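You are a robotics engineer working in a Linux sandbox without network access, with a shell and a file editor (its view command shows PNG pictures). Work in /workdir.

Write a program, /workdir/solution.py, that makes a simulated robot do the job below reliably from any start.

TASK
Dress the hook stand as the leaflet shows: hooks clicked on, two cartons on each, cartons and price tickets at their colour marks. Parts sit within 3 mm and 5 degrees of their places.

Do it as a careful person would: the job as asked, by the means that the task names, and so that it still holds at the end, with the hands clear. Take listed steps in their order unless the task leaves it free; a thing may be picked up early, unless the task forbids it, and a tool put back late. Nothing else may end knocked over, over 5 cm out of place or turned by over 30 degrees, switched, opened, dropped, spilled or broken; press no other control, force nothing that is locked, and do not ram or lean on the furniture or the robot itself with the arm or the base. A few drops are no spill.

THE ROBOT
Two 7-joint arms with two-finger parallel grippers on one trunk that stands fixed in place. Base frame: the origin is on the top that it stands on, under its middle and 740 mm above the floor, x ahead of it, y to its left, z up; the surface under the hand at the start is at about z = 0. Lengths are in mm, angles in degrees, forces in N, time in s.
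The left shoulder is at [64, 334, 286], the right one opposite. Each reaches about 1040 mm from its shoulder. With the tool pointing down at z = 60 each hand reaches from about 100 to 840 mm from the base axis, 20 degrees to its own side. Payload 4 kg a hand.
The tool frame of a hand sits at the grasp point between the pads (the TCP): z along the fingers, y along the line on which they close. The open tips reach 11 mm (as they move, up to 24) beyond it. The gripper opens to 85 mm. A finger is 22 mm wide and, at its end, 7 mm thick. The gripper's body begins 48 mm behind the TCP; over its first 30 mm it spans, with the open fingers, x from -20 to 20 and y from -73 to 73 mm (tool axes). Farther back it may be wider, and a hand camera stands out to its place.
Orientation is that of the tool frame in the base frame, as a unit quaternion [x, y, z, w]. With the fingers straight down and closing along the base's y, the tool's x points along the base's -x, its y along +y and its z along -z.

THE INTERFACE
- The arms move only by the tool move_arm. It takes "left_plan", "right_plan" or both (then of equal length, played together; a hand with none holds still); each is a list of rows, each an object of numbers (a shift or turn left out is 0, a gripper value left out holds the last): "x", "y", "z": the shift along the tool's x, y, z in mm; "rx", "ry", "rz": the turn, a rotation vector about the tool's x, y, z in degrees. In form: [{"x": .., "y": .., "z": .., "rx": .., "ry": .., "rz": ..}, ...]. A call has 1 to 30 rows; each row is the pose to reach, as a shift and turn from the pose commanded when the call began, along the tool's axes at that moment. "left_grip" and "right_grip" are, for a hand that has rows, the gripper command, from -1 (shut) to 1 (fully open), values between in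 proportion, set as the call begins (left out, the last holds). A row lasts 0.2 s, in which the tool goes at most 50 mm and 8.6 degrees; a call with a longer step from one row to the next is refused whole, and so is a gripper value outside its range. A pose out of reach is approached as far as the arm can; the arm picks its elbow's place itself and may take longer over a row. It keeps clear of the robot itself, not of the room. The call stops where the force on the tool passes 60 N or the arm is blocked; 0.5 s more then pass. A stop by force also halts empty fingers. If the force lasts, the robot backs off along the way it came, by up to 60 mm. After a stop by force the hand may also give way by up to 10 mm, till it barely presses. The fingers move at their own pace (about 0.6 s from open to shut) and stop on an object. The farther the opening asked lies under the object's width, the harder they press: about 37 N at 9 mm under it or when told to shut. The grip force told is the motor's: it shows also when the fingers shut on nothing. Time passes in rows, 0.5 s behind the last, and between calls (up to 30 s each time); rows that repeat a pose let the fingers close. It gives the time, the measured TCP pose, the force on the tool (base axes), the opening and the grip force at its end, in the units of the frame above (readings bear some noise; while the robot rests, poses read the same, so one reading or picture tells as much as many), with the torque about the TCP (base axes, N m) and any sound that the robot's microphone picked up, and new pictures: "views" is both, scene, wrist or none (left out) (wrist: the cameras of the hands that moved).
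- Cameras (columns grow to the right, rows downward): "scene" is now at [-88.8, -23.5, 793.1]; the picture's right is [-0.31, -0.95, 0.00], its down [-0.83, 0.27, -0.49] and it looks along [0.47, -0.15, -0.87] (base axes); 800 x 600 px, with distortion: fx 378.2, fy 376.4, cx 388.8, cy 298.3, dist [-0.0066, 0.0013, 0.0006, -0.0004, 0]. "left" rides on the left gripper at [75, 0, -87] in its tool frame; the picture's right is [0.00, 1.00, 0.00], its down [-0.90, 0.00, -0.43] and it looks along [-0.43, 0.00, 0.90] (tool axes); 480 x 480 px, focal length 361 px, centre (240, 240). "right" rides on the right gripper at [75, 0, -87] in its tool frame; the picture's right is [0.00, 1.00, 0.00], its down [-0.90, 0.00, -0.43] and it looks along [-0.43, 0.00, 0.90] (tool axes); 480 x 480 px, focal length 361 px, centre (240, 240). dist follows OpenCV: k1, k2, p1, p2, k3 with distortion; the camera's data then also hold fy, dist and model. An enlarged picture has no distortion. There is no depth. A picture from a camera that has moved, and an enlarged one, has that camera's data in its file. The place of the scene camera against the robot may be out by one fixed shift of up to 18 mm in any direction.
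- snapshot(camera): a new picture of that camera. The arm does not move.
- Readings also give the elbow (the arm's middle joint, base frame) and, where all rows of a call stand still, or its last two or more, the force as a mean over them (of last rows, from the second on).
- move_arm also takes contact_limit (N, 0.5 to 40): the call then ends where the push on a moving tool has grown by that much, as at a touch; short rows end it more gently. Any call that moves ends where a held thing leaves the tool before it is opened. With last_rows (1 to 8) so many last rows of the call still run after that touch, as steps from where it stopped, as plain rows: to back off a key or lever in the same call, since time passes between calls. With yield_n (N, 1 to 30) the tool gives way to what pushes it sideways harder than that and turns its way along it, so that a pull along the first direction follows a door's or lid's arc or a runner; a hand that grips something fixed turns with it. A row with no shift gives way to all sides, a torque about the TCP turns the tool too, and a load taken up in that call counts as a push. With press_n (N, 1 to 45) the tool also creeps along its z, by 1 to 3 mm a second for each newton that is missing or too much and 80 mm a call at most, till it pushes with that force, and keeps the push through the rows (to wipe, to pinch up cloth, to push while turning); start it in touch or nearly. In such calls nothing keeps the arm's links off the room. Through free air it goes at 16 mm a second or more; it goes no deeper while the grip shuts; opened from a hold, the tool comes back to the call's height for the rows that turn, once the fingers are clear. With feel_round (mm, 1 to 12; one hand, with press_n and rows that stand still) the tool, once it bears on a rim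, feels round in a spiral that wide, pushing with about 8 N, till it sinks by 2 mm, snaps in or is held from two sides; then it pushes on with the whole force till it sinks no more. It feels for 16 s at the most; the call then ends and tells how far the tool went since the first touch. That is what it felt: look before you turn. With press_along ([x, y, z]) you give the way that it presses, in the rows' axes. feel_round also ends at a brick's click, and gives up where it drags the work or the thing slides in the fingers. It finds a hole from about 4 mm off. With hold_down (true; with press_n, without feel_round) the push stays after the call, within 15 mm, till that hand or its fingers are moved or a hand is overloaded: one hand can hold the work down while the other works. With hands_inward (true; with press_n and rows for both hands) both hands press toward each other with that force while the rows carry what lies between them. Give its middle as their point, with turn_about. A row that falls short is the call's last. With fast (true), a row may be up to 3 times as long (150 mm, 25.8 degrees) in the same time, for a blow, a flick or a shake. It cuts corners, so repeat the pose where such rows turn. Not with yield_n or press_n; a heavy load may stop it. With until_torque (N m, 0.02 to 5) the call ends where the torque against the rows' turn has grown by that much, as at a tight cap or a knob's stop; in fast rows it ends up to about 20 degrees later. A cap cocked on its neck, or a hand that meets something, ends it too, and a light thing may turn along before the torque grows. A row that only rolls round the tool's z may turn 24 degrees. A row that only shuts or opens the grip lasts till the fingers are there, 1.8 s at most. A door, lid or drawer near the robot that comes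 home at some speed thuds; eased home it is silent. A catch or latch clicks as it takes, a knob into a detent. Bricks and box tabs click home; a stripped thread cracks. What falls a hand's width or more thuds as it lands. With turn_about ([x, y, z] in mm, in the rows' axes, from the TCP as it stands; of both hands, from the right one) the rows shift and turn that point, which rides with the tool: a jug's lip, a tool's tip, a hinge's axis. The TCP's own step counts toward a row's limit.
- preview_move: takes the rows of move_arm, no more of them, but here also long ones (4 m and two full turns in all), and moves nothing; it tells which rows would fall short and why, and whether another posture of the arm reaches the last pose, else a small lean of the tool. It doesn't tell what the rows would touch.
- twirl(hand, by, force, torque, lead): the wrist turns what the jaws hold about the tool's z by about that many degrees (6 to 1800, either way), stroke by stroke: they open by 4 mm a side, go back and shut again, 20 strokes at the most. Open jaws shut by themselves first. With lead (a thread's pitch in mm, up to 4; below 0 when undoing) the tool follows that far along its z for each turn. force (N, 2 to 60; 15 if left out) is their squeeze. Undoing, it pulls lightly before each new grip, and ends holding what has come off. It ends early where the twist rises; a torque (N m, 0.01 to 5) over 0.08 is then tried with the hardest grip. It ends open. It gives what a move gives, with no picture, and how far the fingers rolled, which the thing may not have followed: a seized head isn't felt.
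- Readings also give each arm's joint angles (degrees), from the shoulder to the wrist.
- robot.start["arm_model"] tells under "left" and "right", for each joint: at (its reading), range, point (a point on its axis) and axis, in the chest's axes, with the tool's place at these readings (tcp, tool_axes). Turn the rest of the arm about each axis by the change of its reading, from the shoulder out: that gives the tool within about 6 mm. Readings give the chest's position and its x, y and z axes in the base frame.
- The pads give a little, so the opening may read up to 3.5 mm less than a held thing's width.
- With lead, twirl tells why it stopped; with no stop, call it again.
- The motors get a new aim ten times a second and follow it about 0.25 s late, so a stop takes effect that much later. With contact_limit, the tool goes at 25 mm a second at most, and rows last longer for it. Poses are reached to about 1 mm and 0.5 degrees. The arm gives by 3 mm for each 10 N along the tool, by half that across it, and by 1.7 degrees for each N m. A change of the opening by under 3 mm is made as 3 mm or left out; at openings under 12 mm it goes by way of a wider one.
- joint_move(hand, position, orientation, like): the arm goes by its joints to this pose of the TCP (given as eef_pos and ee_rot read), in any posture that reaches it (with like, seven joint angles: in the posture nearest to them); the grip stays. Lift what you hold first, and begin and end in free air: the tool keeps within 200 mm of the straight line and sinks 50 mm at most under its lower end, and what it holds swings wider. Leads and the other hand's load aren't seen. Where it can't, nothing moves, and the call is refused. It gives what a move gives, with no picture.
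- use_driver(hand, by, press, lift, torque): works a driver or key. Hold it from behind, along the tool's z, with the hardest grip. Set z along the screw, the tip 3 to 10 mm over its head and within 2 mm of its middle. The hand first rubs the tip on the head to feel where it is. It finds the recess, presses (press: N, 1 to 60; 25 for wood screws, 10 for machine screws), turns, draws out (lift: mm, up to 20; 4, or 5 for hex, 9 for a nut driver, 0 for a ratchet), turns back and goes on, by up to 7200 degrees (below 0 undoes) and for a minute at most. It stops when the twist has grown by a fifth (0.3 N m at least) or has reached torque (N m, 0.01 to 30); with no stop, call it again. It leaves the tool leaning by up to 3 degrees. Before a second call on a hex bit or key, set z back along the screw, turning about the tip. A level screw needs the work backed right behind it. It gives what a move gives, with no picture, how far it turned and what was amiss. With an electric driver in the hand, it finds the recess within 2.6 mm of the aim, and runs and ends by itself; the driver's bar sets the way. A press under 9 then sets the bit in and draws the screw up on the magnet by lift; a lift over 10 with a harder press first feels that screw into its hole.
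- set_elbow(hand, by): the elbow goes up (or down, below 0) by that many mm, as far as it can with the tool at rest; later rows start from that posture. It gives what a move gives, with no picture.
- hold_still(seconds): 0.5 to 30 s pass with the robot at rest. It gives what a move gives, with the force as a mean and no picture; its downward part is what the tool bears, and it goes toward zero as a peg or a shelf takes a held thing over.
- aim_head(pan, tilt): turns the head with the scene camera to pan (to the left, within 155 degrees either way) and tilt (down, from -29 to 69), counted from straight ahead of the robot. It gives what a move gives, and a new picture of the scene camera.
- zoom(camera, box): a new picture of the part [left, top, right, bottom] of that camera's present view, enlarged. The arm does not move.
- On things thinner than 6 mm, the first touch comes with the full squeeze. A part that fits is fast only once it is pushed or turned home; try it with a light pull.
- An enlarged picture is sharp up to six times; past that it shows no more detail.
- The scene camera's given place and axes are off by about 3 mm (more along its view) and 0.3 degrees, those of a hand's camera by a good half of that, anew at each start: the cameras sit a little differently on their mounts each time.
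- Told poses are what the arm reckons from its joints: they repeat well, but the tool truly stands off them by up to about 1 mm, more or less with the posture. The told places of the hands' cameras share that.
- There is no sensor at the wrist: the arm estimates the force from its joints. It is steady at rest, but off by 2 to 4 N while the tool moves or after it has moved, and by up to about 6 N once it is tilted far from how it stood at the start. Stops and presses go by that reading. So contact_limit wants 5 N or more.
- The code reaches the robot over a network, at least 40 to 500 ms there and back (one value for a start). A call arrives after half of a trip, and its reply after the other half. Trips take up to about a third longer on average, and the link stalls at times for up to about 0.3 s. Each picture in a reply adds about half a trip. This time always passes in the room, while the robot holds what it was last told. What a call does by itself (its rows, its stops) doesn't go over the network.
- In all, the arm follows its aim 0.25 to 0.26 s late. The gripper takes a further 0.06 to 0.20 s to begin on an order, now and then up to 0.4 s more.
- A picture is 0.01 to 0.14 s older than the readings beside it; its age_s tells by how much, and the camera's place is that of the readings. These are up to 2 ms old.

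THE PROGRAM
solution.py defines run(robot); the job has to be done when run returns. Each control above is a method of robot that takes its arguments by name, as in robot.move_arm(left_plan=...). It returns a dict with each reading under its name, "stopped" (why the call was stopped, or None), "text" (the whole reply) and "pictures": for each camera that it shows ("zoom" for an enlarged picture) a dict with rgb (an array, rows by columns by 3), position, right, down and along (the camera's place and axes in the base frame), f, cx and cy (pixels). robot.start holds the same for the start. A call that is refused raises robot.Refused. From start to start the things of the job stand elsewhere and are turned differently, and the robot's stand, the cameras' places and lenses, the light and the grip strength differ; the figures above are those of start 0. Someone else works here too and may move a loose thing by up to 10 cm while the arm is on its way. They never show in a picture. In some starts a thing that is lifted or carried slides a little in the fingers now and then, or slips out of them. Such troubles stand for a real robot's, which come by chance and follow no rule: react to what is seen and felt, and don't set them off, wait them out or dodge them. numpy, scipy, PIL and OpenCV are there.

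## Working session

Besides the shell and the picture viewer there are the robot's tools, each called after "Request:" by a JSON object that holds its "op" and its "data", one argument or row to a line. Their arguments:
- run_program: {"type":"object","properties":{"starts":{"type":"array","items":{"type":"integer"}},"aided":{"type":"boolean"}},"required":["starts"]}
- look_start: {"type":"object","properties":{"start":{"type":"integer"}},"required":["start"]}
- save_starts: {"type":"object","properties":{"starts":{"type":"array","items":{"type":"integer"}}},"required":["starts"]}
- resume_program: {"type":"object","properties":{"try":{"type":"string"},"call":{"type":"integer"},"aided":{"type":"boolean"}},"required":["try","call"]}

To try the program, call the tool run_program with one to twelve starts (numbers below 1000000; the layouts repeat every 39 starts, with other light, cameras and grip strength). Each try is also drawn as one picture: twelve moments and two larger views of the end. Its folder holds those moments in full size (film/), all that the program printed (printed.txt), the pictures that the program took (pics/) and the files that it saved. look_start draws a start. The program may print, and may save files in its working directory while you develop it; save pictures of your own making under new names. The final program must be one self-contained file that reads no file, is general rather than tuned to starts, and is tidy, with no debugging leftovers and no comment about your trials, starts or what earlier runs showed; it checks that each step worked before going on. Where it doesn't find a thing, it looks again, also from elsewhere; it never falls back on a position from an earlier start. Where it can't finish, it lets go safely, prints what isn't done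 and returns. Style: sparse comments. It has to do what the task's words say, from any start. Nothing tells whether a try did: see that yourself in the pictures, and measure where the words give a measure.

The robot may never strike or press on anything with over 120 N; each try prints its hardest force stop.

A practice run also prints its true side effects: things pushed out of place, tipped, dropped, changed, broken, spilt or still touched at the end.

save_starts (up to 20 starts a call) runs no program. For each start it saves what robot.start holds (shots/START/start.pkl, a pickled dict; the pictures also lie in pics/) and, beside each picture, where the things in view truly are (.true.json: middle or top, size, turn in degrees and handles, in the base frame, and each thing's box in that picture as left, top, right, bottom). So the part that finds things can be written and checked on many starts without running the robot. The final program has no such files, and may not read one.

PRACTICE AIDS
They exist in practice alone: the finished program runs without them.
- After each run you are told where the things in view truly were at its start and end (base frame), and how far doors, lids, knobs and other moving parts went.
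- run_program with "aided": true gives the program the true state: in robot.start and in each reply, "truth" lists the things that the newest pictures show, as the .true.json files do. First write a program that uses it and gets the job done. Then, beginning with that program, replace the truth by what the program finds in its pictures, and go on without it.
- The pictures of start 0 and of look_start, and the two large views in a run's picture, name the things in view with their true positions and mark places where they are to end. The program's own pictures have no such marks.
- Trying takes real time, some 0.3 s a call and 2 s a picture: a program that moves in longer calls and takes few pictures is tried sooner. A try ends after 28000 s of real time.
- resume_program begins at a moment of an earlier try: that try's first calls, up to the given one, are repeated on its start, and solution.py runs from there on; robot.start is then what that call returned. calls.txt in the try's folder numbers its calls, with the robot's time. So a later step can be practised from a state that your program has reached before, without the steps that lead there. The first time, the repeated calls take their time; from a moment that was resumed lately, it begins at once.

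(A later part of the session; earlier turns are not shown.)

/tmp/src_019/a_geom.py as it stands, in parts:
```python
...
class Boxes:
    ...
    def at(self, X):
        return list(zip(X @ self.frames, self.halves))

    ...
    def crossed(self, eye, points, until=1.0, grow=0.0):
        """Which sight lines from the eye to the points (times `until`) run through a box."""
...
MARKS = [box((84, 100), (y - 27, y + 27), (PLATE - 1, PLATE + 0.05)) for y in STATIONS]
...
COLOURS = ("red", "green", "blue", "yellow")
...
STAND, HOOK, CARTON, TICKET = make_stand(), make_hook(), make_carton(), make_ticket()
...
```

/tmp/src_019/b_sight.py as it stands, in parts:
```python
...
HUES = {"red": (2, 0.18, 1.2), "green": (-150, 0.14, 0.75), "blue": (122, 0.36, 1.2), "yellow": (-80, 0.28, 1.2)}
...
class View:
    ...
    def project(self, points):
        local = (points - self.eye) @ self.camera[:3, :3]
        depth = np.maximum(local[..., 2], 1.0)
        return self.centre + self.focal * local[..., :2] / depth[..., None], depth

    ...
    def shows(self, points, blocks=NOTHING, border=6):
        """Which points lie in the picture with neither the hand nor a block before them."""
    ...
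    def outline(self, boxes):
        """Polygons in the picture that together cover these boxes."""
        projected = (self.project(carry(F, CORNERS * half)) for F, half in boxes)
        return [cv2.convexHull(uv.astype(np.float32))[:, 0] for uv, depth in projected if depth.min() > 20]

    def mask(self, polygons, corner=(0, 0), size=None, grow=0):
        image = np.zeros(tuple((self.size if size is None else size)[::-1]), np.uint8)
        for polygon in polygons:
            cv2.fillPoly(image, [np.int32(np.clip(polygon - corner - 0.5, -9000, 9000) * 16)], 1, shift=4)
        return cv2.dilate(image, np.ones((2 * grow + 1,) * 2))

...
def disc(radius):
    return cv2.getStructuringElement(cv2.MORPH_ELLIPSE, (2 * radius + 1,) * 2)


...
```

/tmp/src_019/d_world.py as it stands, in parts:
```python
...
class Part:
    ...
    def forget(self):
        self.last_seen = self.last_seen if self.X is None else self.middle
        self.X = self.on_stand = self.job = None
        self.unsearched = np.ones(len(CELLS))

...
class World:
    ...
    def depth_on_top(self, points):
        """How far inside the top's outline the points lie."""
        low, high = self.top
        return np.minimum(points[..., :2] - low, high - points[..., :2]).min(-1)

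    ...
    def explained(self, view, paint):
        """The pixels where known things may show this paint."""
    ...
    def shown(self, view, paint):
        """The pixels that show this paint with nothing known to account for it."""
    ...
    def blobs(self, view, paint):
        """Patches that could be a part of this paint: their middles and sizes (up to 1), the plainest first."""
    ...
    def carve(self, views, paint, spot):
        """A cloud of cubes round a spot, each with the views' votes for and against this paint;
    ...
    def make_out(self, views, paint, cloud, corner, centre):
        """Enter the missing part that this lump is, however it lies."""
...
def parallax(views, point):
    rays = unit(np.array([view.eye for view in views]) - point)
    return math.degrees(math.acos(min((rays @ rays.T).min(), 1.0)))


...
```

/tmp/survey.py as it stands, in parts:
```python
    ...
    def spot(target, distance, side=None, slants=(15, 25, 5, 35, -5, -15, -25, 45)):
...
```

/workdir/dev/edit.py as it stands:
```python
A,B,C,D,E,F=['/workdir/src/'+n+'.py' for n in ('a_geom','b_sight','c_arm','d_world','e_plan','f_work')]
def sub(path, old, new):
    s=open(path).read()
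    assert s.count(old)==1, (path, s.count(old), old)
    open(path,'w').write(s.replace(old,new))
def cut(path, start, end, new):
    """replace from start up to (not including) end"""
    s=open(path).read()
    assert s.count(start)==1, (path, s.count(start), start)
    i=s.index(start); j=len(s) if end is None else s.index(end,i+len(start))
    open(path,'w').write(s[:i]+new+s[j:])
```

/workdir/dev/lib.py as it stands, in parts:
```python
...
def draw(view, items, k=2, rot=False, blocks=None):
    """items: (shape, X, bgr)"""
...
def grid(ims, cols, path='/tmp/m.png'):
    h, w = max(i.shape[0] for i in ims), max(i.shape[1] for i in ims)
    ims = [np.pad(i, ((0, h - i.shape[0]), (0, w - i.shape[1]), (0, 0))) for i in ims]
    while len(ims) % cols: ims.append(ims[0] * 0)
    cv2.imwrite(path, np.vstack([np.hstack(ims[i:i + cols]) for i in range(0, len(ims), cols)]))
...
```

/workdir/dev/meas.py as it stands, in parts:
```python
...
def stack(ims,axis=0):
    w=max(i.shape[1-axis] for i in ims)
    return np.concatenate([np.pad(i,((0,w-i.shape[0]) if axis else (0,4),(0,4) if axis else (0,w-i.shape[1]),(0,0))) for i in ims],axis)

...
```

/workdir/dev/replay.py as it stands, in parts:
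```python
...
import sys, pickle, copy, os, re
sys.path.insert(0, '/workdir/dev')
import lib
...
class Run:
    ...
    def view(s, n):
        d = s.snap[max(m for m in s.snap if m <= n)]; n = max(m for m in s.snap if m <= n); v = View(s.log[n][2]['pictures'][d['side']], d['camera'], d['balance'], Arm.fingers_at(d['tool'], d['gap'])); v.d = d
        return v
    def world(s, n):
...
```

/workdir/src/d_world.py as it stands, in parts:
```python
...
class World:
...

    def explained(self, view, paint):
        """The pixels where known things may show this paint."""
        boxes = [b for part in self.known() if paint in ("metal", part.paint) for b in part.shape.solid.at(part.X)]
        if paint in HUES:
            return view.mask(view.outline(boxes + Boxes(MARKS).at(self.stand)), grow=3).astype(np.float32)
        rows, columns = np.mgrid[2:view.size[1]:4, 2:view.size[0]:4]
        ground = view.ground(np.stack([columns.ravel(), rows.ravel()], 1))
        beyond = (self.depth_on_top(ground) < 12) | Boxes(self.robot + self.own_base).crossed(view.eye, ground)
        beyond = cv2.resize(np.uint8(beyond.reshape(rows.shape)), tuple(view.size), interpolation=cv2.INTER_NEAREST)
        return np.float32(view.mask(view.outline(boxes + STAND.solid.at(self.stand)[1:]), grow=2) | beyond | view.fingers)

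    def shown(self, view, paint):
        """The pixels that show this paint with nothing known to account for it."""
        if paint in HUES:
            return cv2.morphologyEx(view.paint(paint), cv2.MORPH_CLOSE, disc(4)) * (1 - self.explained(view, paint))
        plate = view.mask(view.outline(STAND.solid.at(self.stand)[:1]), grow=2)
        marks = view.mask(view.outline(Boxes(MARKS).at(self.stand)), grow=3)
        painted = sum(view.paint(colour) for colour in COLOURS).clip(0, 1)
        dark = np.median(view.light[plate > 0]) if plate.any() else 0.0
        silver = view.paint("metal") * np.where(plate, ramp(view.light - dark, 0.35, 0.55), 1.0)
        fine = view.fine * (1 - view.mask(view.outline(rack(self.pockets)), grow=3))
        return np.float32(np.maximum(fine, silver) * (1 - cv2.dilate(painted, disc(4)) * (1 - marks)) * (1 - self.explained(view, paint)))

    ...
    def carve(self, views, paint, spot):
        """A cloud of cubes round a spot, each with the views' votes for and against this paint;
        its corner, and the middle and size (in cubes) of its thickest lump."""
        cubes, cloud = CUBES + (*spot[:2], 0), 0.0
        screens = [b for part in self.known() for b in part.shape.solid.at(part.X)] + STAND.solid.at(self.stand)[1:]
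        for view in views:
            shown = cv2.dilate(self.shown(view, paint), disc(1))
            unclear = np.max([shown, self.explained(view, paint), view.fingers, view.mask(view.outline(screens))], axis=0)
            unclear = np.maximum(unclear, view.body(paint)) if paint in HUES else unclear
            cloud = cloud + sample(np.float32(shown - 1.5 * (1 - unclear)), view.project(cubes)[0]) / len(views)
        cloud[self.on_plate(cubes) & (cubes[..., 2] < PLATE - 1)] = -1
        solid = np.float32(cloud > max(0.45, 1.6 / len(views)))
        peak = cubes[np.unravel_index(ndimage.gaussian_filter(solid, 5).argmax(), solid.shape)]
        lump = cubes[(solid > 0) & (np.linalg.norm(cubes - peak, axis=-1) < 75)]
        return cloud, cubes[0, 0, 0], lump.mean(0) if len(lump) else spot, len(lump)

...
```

View /workdir/runs/019_start13/film.png

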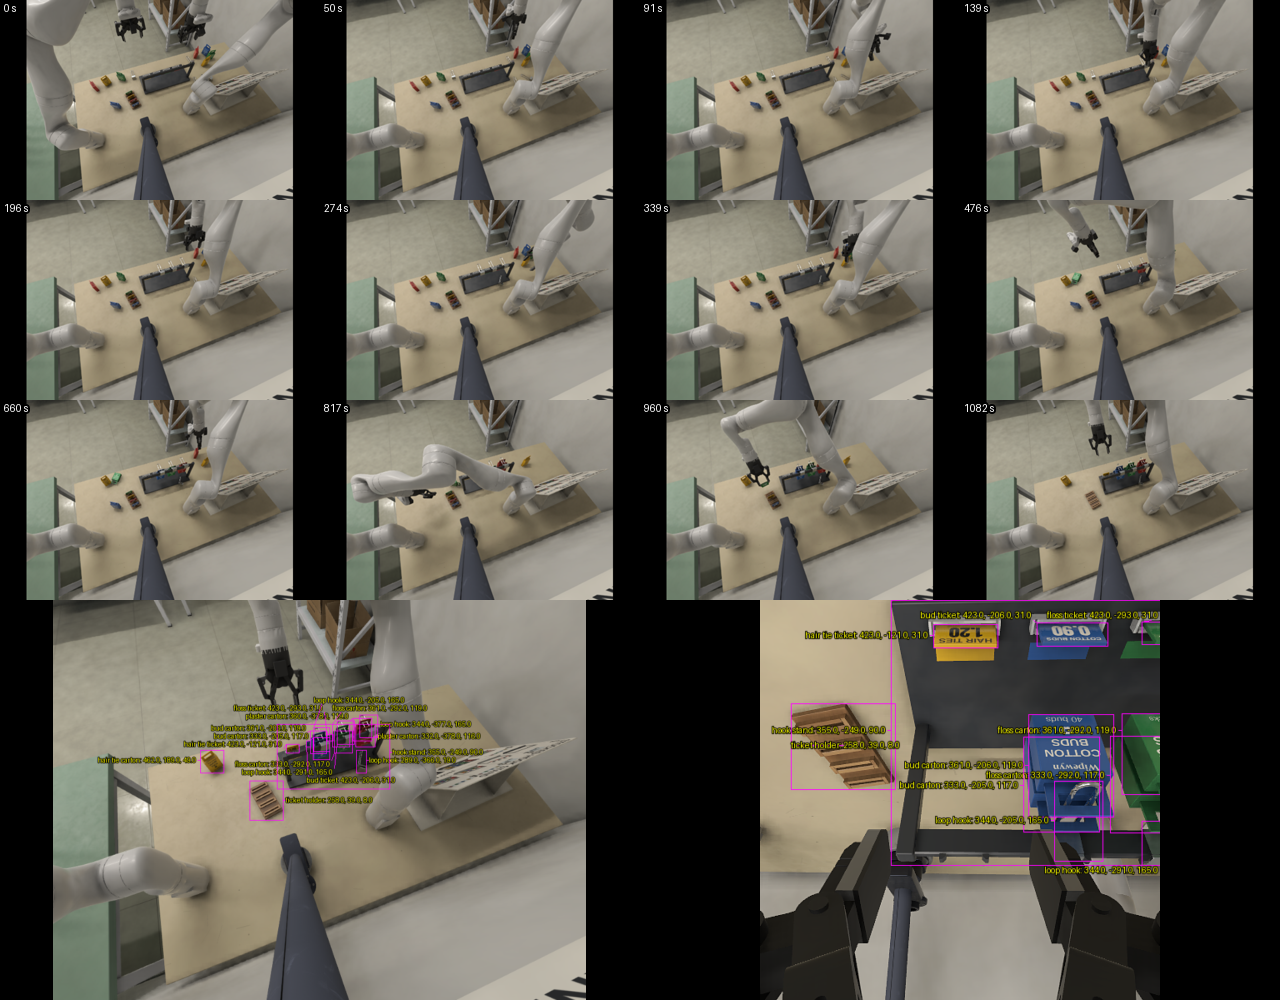

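```bash
cd /workdir; cat > /tmp/e22.py <<'E'
import sys; sys.path.insert(0,'/workdir/dev')
from edit import *
cut(D,'    def explained(self','    def shown(self','''    def explained(self, view, paint):
        """The pixels where known things, or things too bulky for a part, may show this paint."""
        stand = STAND.solid.at(self.stand)
        boxes = [b for part in self.known() if paint in ("metal", part.paint) for b in part.shape.solid.at(part.X)]
        rows, columns = np.mgrid[2:view.size[1]:4, 2:view.size[0]:4]
        other = np.max([view.paint(name) for name in ("table", "wood", *COLOURS)], axis=0) < 0.5
        other = np.uint8(other & (view.mask(view.outline(stand), grow=3) + view.fingers == 0))[rows, columns]
        scale = view.focal[0] / np.linalg.norm(view.ground(view.centre) - view.eye) / 4
        other = cv2.morphologyEx(cv2.morphologyEx(other, cv2.MORPH_OPEN, disc(1)), cv2.MORPH_CLOSE, disc(math.ceil(14 * scale)))
        bulk = cv2.dilate(cv2.morphologyEx(other, cv2.MORPH_OPEN, disc(math.ceil(30 * scale))), disc(1))
        if paint in HUES:
            known = view.mask(view.outline(boxes + Boxes(MARKS).at(self.stand)), grow=3)
        else:
            known = view.mask(view.outline(boxes + stand[1:]), grow=2) | view.fingers
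            ground = view.ground(np.stack([columns.ravel(), rows.ravel()], 1))
            bulk |= ((self.depth_on_top(ground) < 12) | Boxes(self.robot + self.own_base).crossed(view.eye, ground)).reshape(rows.shape)
        return np.float32(known | cv2.resize(bulk, tuple(view.size), interpolation=cv2.INTER_NEAREST))

''')
sub(D,'''        peak = cubes[np.unravel_index(ndimage.gaussian_filter(solid, 5).argmax(), solid.shape)]
''','''        nearness = np.exp(-(np.linalg.norm(cubes - spot, axis=-1) / 90) ** 2)
        peak = cubes[np.unravel_index((ndimage.gaussian_filter(solid, 5) * nearness).argmax(), solid.shape)]
''')
E
python3 /tmp/e22.py; cat > /tmp/t11.py <<'E'
"""t11.py RUN paint x y z t0 t1: the views that show a spot, with shown/explained"""
import sys,time; sys.path.insert(0,'/workdir/dev')
from replay import *
import lib, warnings; warnings.simplefilter('ignore'); lib.NOTES=True
run,paint=sys.argv[1:3]; spot=np.array(sys.argv[3:6],float); t0,t1=map(int,sys.argv[6:8])
r=Run(run); ok=[i for i,x in enumerate(r.log) if 'refused' not in x[2]]
ns=[n for n in sorted(r.snap) if ok[t0]<=n<=ok[min(t1,len(ok)-1)]]
vs=[(n,r.view(n)) for n in ns]; vs=[(n,v) for n,v in vs if v.shows(spot[None],border=30)[0] and np.linalg.norm(v.eye-spot)<560 and v.d['gap']>40]
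vs.sort(key=lambda a:np.linalg.norm(a[1].eye-spot)); use=[]
for n,v in vs:
    if len(use)<4 and all(parallax([v,o],spot)>14 for _,o in use): use.append((n,v))
W=r.world(use[0][0]); ims=[]
for p in W.known():
    if np.linalg.norm(p.middle-spot)<45 and p.paint==paint: p.forget()
print([(ok.index(n),round(np.linalg.norm(v.eye-spot))) for n,v in use])
for n,v in use: print([(v.ground(s,20).round()[:2].tolist(),round(float(z),2)) for s,z in W.blobs(v,paint)])
cloud,corner,c,size=W.carve([v for _,v in use],paint,spot+(15,-10,0)); print(c.round(),size)
before=W.known(); W.make_out([v for _,v in use],paint,cloud,corner,c); new=[p for p in W.known() if p not in before]
items=[(p.shape,p.X,(255,0,255)) for p in new]
for p in new: p.X=None
for n,v in use:
    im=draw(v,items,.8); cv2.circle(im,tuple((v.project(spot)[0]*.8).astype(int)),35,(0,0,255),1); ims.append(im)
for n,v in use:
    s=W.shown(v,paint); ims.append(cv2.resize(np.uint8(np.dstack([s,s,W.explained(v,paint)*.4+s]).clip(0,1)*255),None,fx=.8,fy=.8))
grid(ims,len(use))
E
python3 /tmp/t11.py 019_start13 metal 289 -366 19 85 141; cp /tmp/m.png /tmp/m1.png;  python3 /tmp/t11.py 019_start11 metal 56 -550 13 35 349; python3 -c "
import cv2,numpy as np
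a,b=cv2.imread('/tmp/m1.png'),cv2.imread('/tmp/m.png'); w=max(a.shape[1],b.shape[1]); cv2.imwrite('/tmp/m.png',np.vstack([np.pad(i,((0,0),(0,w-i.shape[1]),(0,0))) for i in (a,b)]))"
```

```text
[(127, 270), (106, 308), (129, 308), (131, 310)]
[([274.0, -416.0], 0.91), ([249.0, -354.0], 0.68), ([154.0, -436.0], 0.2)]
[([275.0, -357.0], 1.0), ([448.0, -312.0], 0.53), ([447.0, -203.0], 0.41), ([406.0, -132.0], 0.38)]
[([317.0, -360.0], 0.93), ([365.0, -444.0], 0.23)]
[([260.0, -348.0], 1.0), ([283.0, -438.0], 0.52), ([166.0, -637.0], 0.65), ([153.0, -443.0], 0.21), ([321.0, -442.0], 0.39)]
[ 277. -358.   26.] 1352
  try 284 0.41 [261.1, -338.5, 20.5, -29.2, -3.0, 100.5] [260.0, -337.1, 21.7, -29.6, -2.5, 105.0] [  0.77 438.     0.74]
  try 284 0.36 [262.8, -339.6, 23.2, -34.8, -9.1, 104.3] [261.3, -337.5, 21.7, -31.6, -5.0, 105.6] [  0.63 436.     0.63]
  try 284 0.33 [261.0, -340.2, 27.6, -27.9, -1.4, 119.7] [260.0, -337.1, 21.7, -29.6, -2.5, 105.0] [  0.77 438.     0.74]
  try 284 0.31 [262.4, -341.0, 29.4, -35.4, -7.7, 127.1] [262.7, -338.2, 23.2, -34.3, -10.6, 108.4] [  0.59 419.     0.5 ]
  try 284 0.28 [252.4, -362.9, 15.5, -15.7, -13.1, -82.9] [251.8, -361.5, 16.2, -17.1, -7.5, -77.6] [  0.41 398.     0.29]
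  made out 284 metal [260.0, -337.1, 21.7, -29.6, -2.5, 105.0]
[(100, 223), (146, 279), (215, 281), (99, 288)]
[([71.0, -541.0], 0.74), ([170.0, -348.0], 0.24)]
[([69.0, -557.0], 0.69), ([177.0, -281.0], 0.42)]
[([75.0, -537.0], 0.57)]
[([70.0, -529.0], 1.0), ([58.0, -586.0], 1.0), ([208.0, -401.0], 0.35)]
[  67. -546.   18.] 1089
  try 284 0.29 [77.0, -517.2, 15.6, -97.9, -0.6, 83.8] [76.8, -515.5, 13.6, -96.8, -3.2, 89.8] [  0.6  561.     0.56]
  try 284 0.22 [70.0, -515.8, 5.5, -96.3, -3.1, 22.7] [70.4, -515.4, 4.7, -95.4, -4.8, 17.4] [  0.56 582.     0.43]
  try 284 0.22 [72.0, -517.0, 7.6, -94.2, -7.5, 32.2] [74.9, -516.6, 11.5, -94.3, -8.2, 34.5] [  0.54 540.     0.38]
```

View /tmp/m.png

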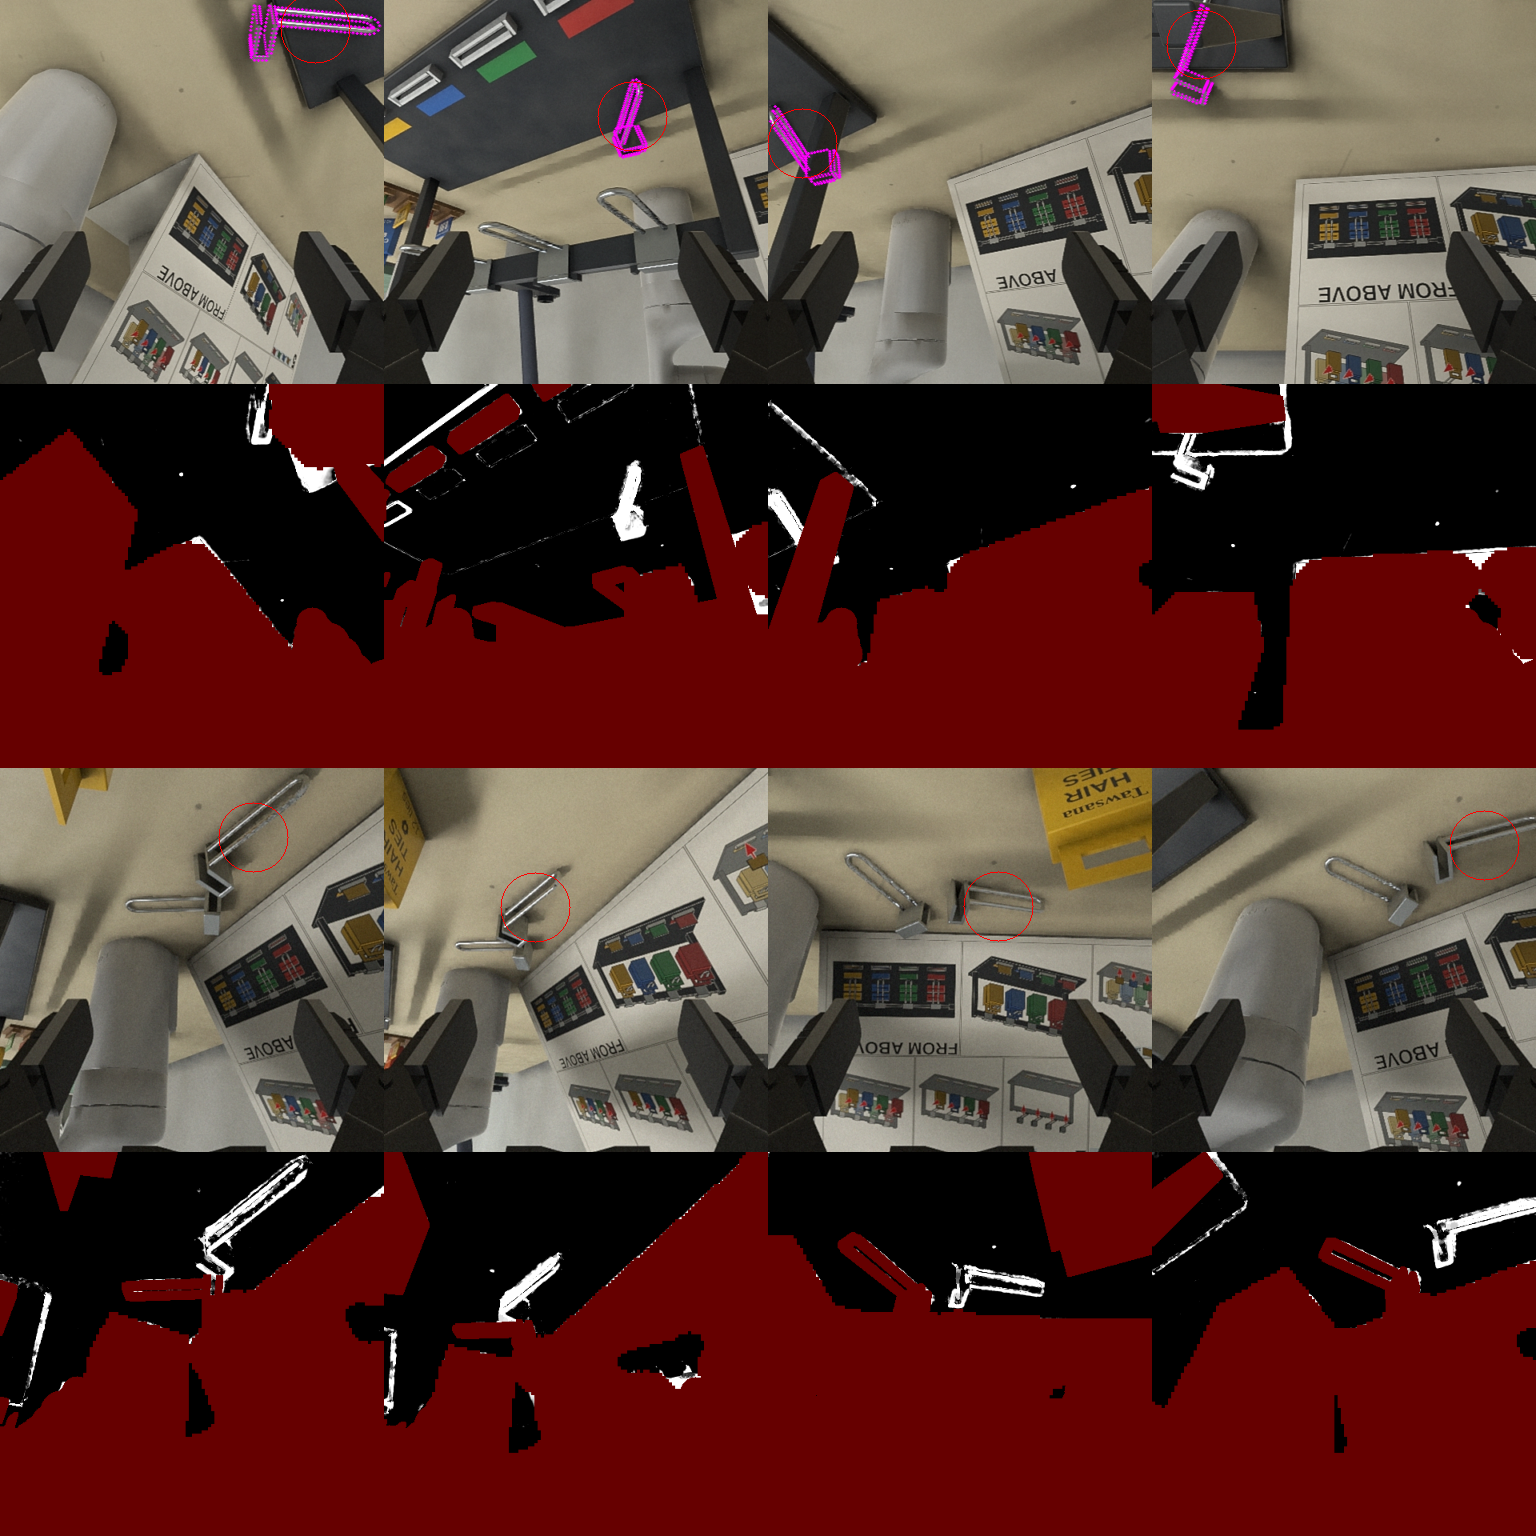

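```bash
cd /workdir; awk -F'[][ ]+' '$2>=243 && $2<=247 || $2>=258 && $2<=259' runs/019_start0/trace.txt | cut -c1-170 | head -40; echo; awk -F'[][ ]+' '$2>=330 && $2<=372' runs/019_start7/trace.txt | grep -v "travel\|stand \[\|try \|line up" | cut -c1-170 | head -60; python3 dev/replay.py 019_start7 328 335 343 346 349 362 366 372 2>&1 | tail -1
```

```text
[243  563.8] trouble the held thing left the tool
[245  566.9] dropped [ 383. -428.    0.]
[246  568.5] travel 1 [457.2, -430.6, 204.0, 0.3, 9.4, -180.0] [0.8 0.2] [-4. 26. 13. 94. -3. 70. 18.] sag 22
[246  568.5] stand [255.1, -301.7, 0.1, 0.1, -0.0, -0.0] [  0.89 466.     0.96] 0 35.0
[246  568.5]   examine red ticket [-4.9, -0.5, -2.9, 1.2, -0.1, -1.3] [ 0.72 54.    0.73] 10
[246  568.5] ===== red ticket
[246  568.5] take red [368.3, -431.0, 9.2, 1.3, -0.1, -1.3] worth 24.0 lean [0.0, 30.0, 180.0] 72 2 None
[246  568.5] TROUBLE there is no place to look from
[247  570.3] ===== green ticket
[247  570.3] take green [232.9, -52.1, 7.6, 158.0, 0.5, -0.2] worth 23.5 lean [0.0, 27.5, 180.0] 72 2 None
[258  595.6] travel 1 [456.5, -345.3, 203.7, 0.2, 9.5, 179.9] [1.1 0.1] [13. 25. 21. 96. -8. 70. 11.] sag 41
[258  595.6] stand [254.9, -301.9, -0.0, 0.1, -0.0, 0.0] [  0.96 481.     1.  ] 0 37.0
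[258  595.6]   examine green ticket [-4.9, -0.5, -2.7, 0.8, -0.2, -1.3] [ 0.72 54.    0.73] 10
[258  595.6] ===== green ticket
[258  595.6] take green [368.0, -345.2, 9.3, 0.9, -0.2, -1.3] worth 24.0 lean [0.0, 30.0, 180.0] 72 2 None
[258  595.6] TROUBLE there is no place to look from
[259  597.4] ===== blue ticket
[259  597.4] take blue [131.5, -12.4, 7.1, -22.3, 0.0, 0.6] worth 23.5 lean [0.0, 27.5, 180.0] 72 2 None

[330  846.9]   examine green ticket [0.0, 0.5, -0.9, 0.2, -0.3, 0.2] [ 0.96 56.    0.7 ] 1
[330  846.9]   off [-0.1  0.4 -0.9] 0.4
[330  846.9] ===== blue ticket
[330  846.9] take blue [97.7, -24.3, 7.0, 34.7, 0.3, -0.1] worth -5.9 lean [0.0, 52.0, 180.0] 60 4 [100.0, 140.0, 0.0, 0.2, 0.0, 0.0]
[331  854.8]   part [97.8, -23.9, 6.4, 34.7, 0.5, -0.2] [ 1.   56.    0.83] 0.8
[335  863.8]   gap 50.0 31.7 [1.1 0.3]
[339  869.1] TROUBLE the held thing left the tool
[343  875.7] dropped [147.  10.   0.]
[343  875.7] ===== blue ticket
[344  878.5] sweep [160.   0.  20.] 14
[345  883.5] sweep [120.   0.  20.] 14
[346  885.3] study blue [160.  11.  30.] 487
[347  888.6] study blue [157.  21.  29.] 136
[348  892.5] study blue [156.  21.  25.] 121
[349  894.9] study blue [156.  22.  24.] 73
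[350  898.7] study blue [158.  21.  29.] 71
[351  904.5] sweep [420. 160.  20.] 14
[352  908.3] sweep [-60.   0.  20.] 14
[354  917.9] sweep [ 340. -340.   20.] 14
[355  924.0] sweep [ -40. -340.   20.] 14
[357  933.2] sweep [ 320. -760.   20.] 14
[360  944.0] sweep [ 480. -120.   20.] 14
[360  944.0] TROUBLE there is no way to take the part
[361  945.7] ===== yellow ticket
[361  945.7] take yellow [164.3, 19.6, 7.9, 32.8, -0.7, -1.2] worth 24.0 lean [0.0, 30.0, 180.0] 72 2 None
[362  949.1]   part [162.8, 21.1, 6.8, 35.9, -0.5, -1.0] [ 0.84 56.    0.8 ] 2.9
[364  954.9]   gap 50.0 31.8 [1.3 0.4]
[366  957.6]   load False [-9.3, 0.1, 0.1, -1.3, 12.3, 1.1] [ 0.96 79.    0.94] 1
[367  960.8]   load True [-0.0, 0.1, 0.0, -0.0, 0.0, 0.0] [ 1.   62.    0.91] 1
[369  964.7]   slot -0.8 2.7 [-1.   0.   5.1]
[371  968.6]   examine yellow ticket [1.0, 0.5, 5.7, 0.0, -2.4, 0.3] [ 0.77 62.    0.73] 8
[371  968.6]   off [0.3 0.4 5.6] 2.4
[371  968.6] ===== yellow ticket
[371  968.6] take yellow [423.2, -121.5, 17.5, 0.3, -2.4, 0.3] worth 24.0 lean [0.0, 30.0, 180.0] 72 2 None
[371  968.6] TROUBLE there is no place to look from
[372  970.4] ===== blue ticket
<string>:1725: UserWarning: Gimbal lock detected. Setting third angle to zero since it is not possible to uniquely determine all angles.
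```

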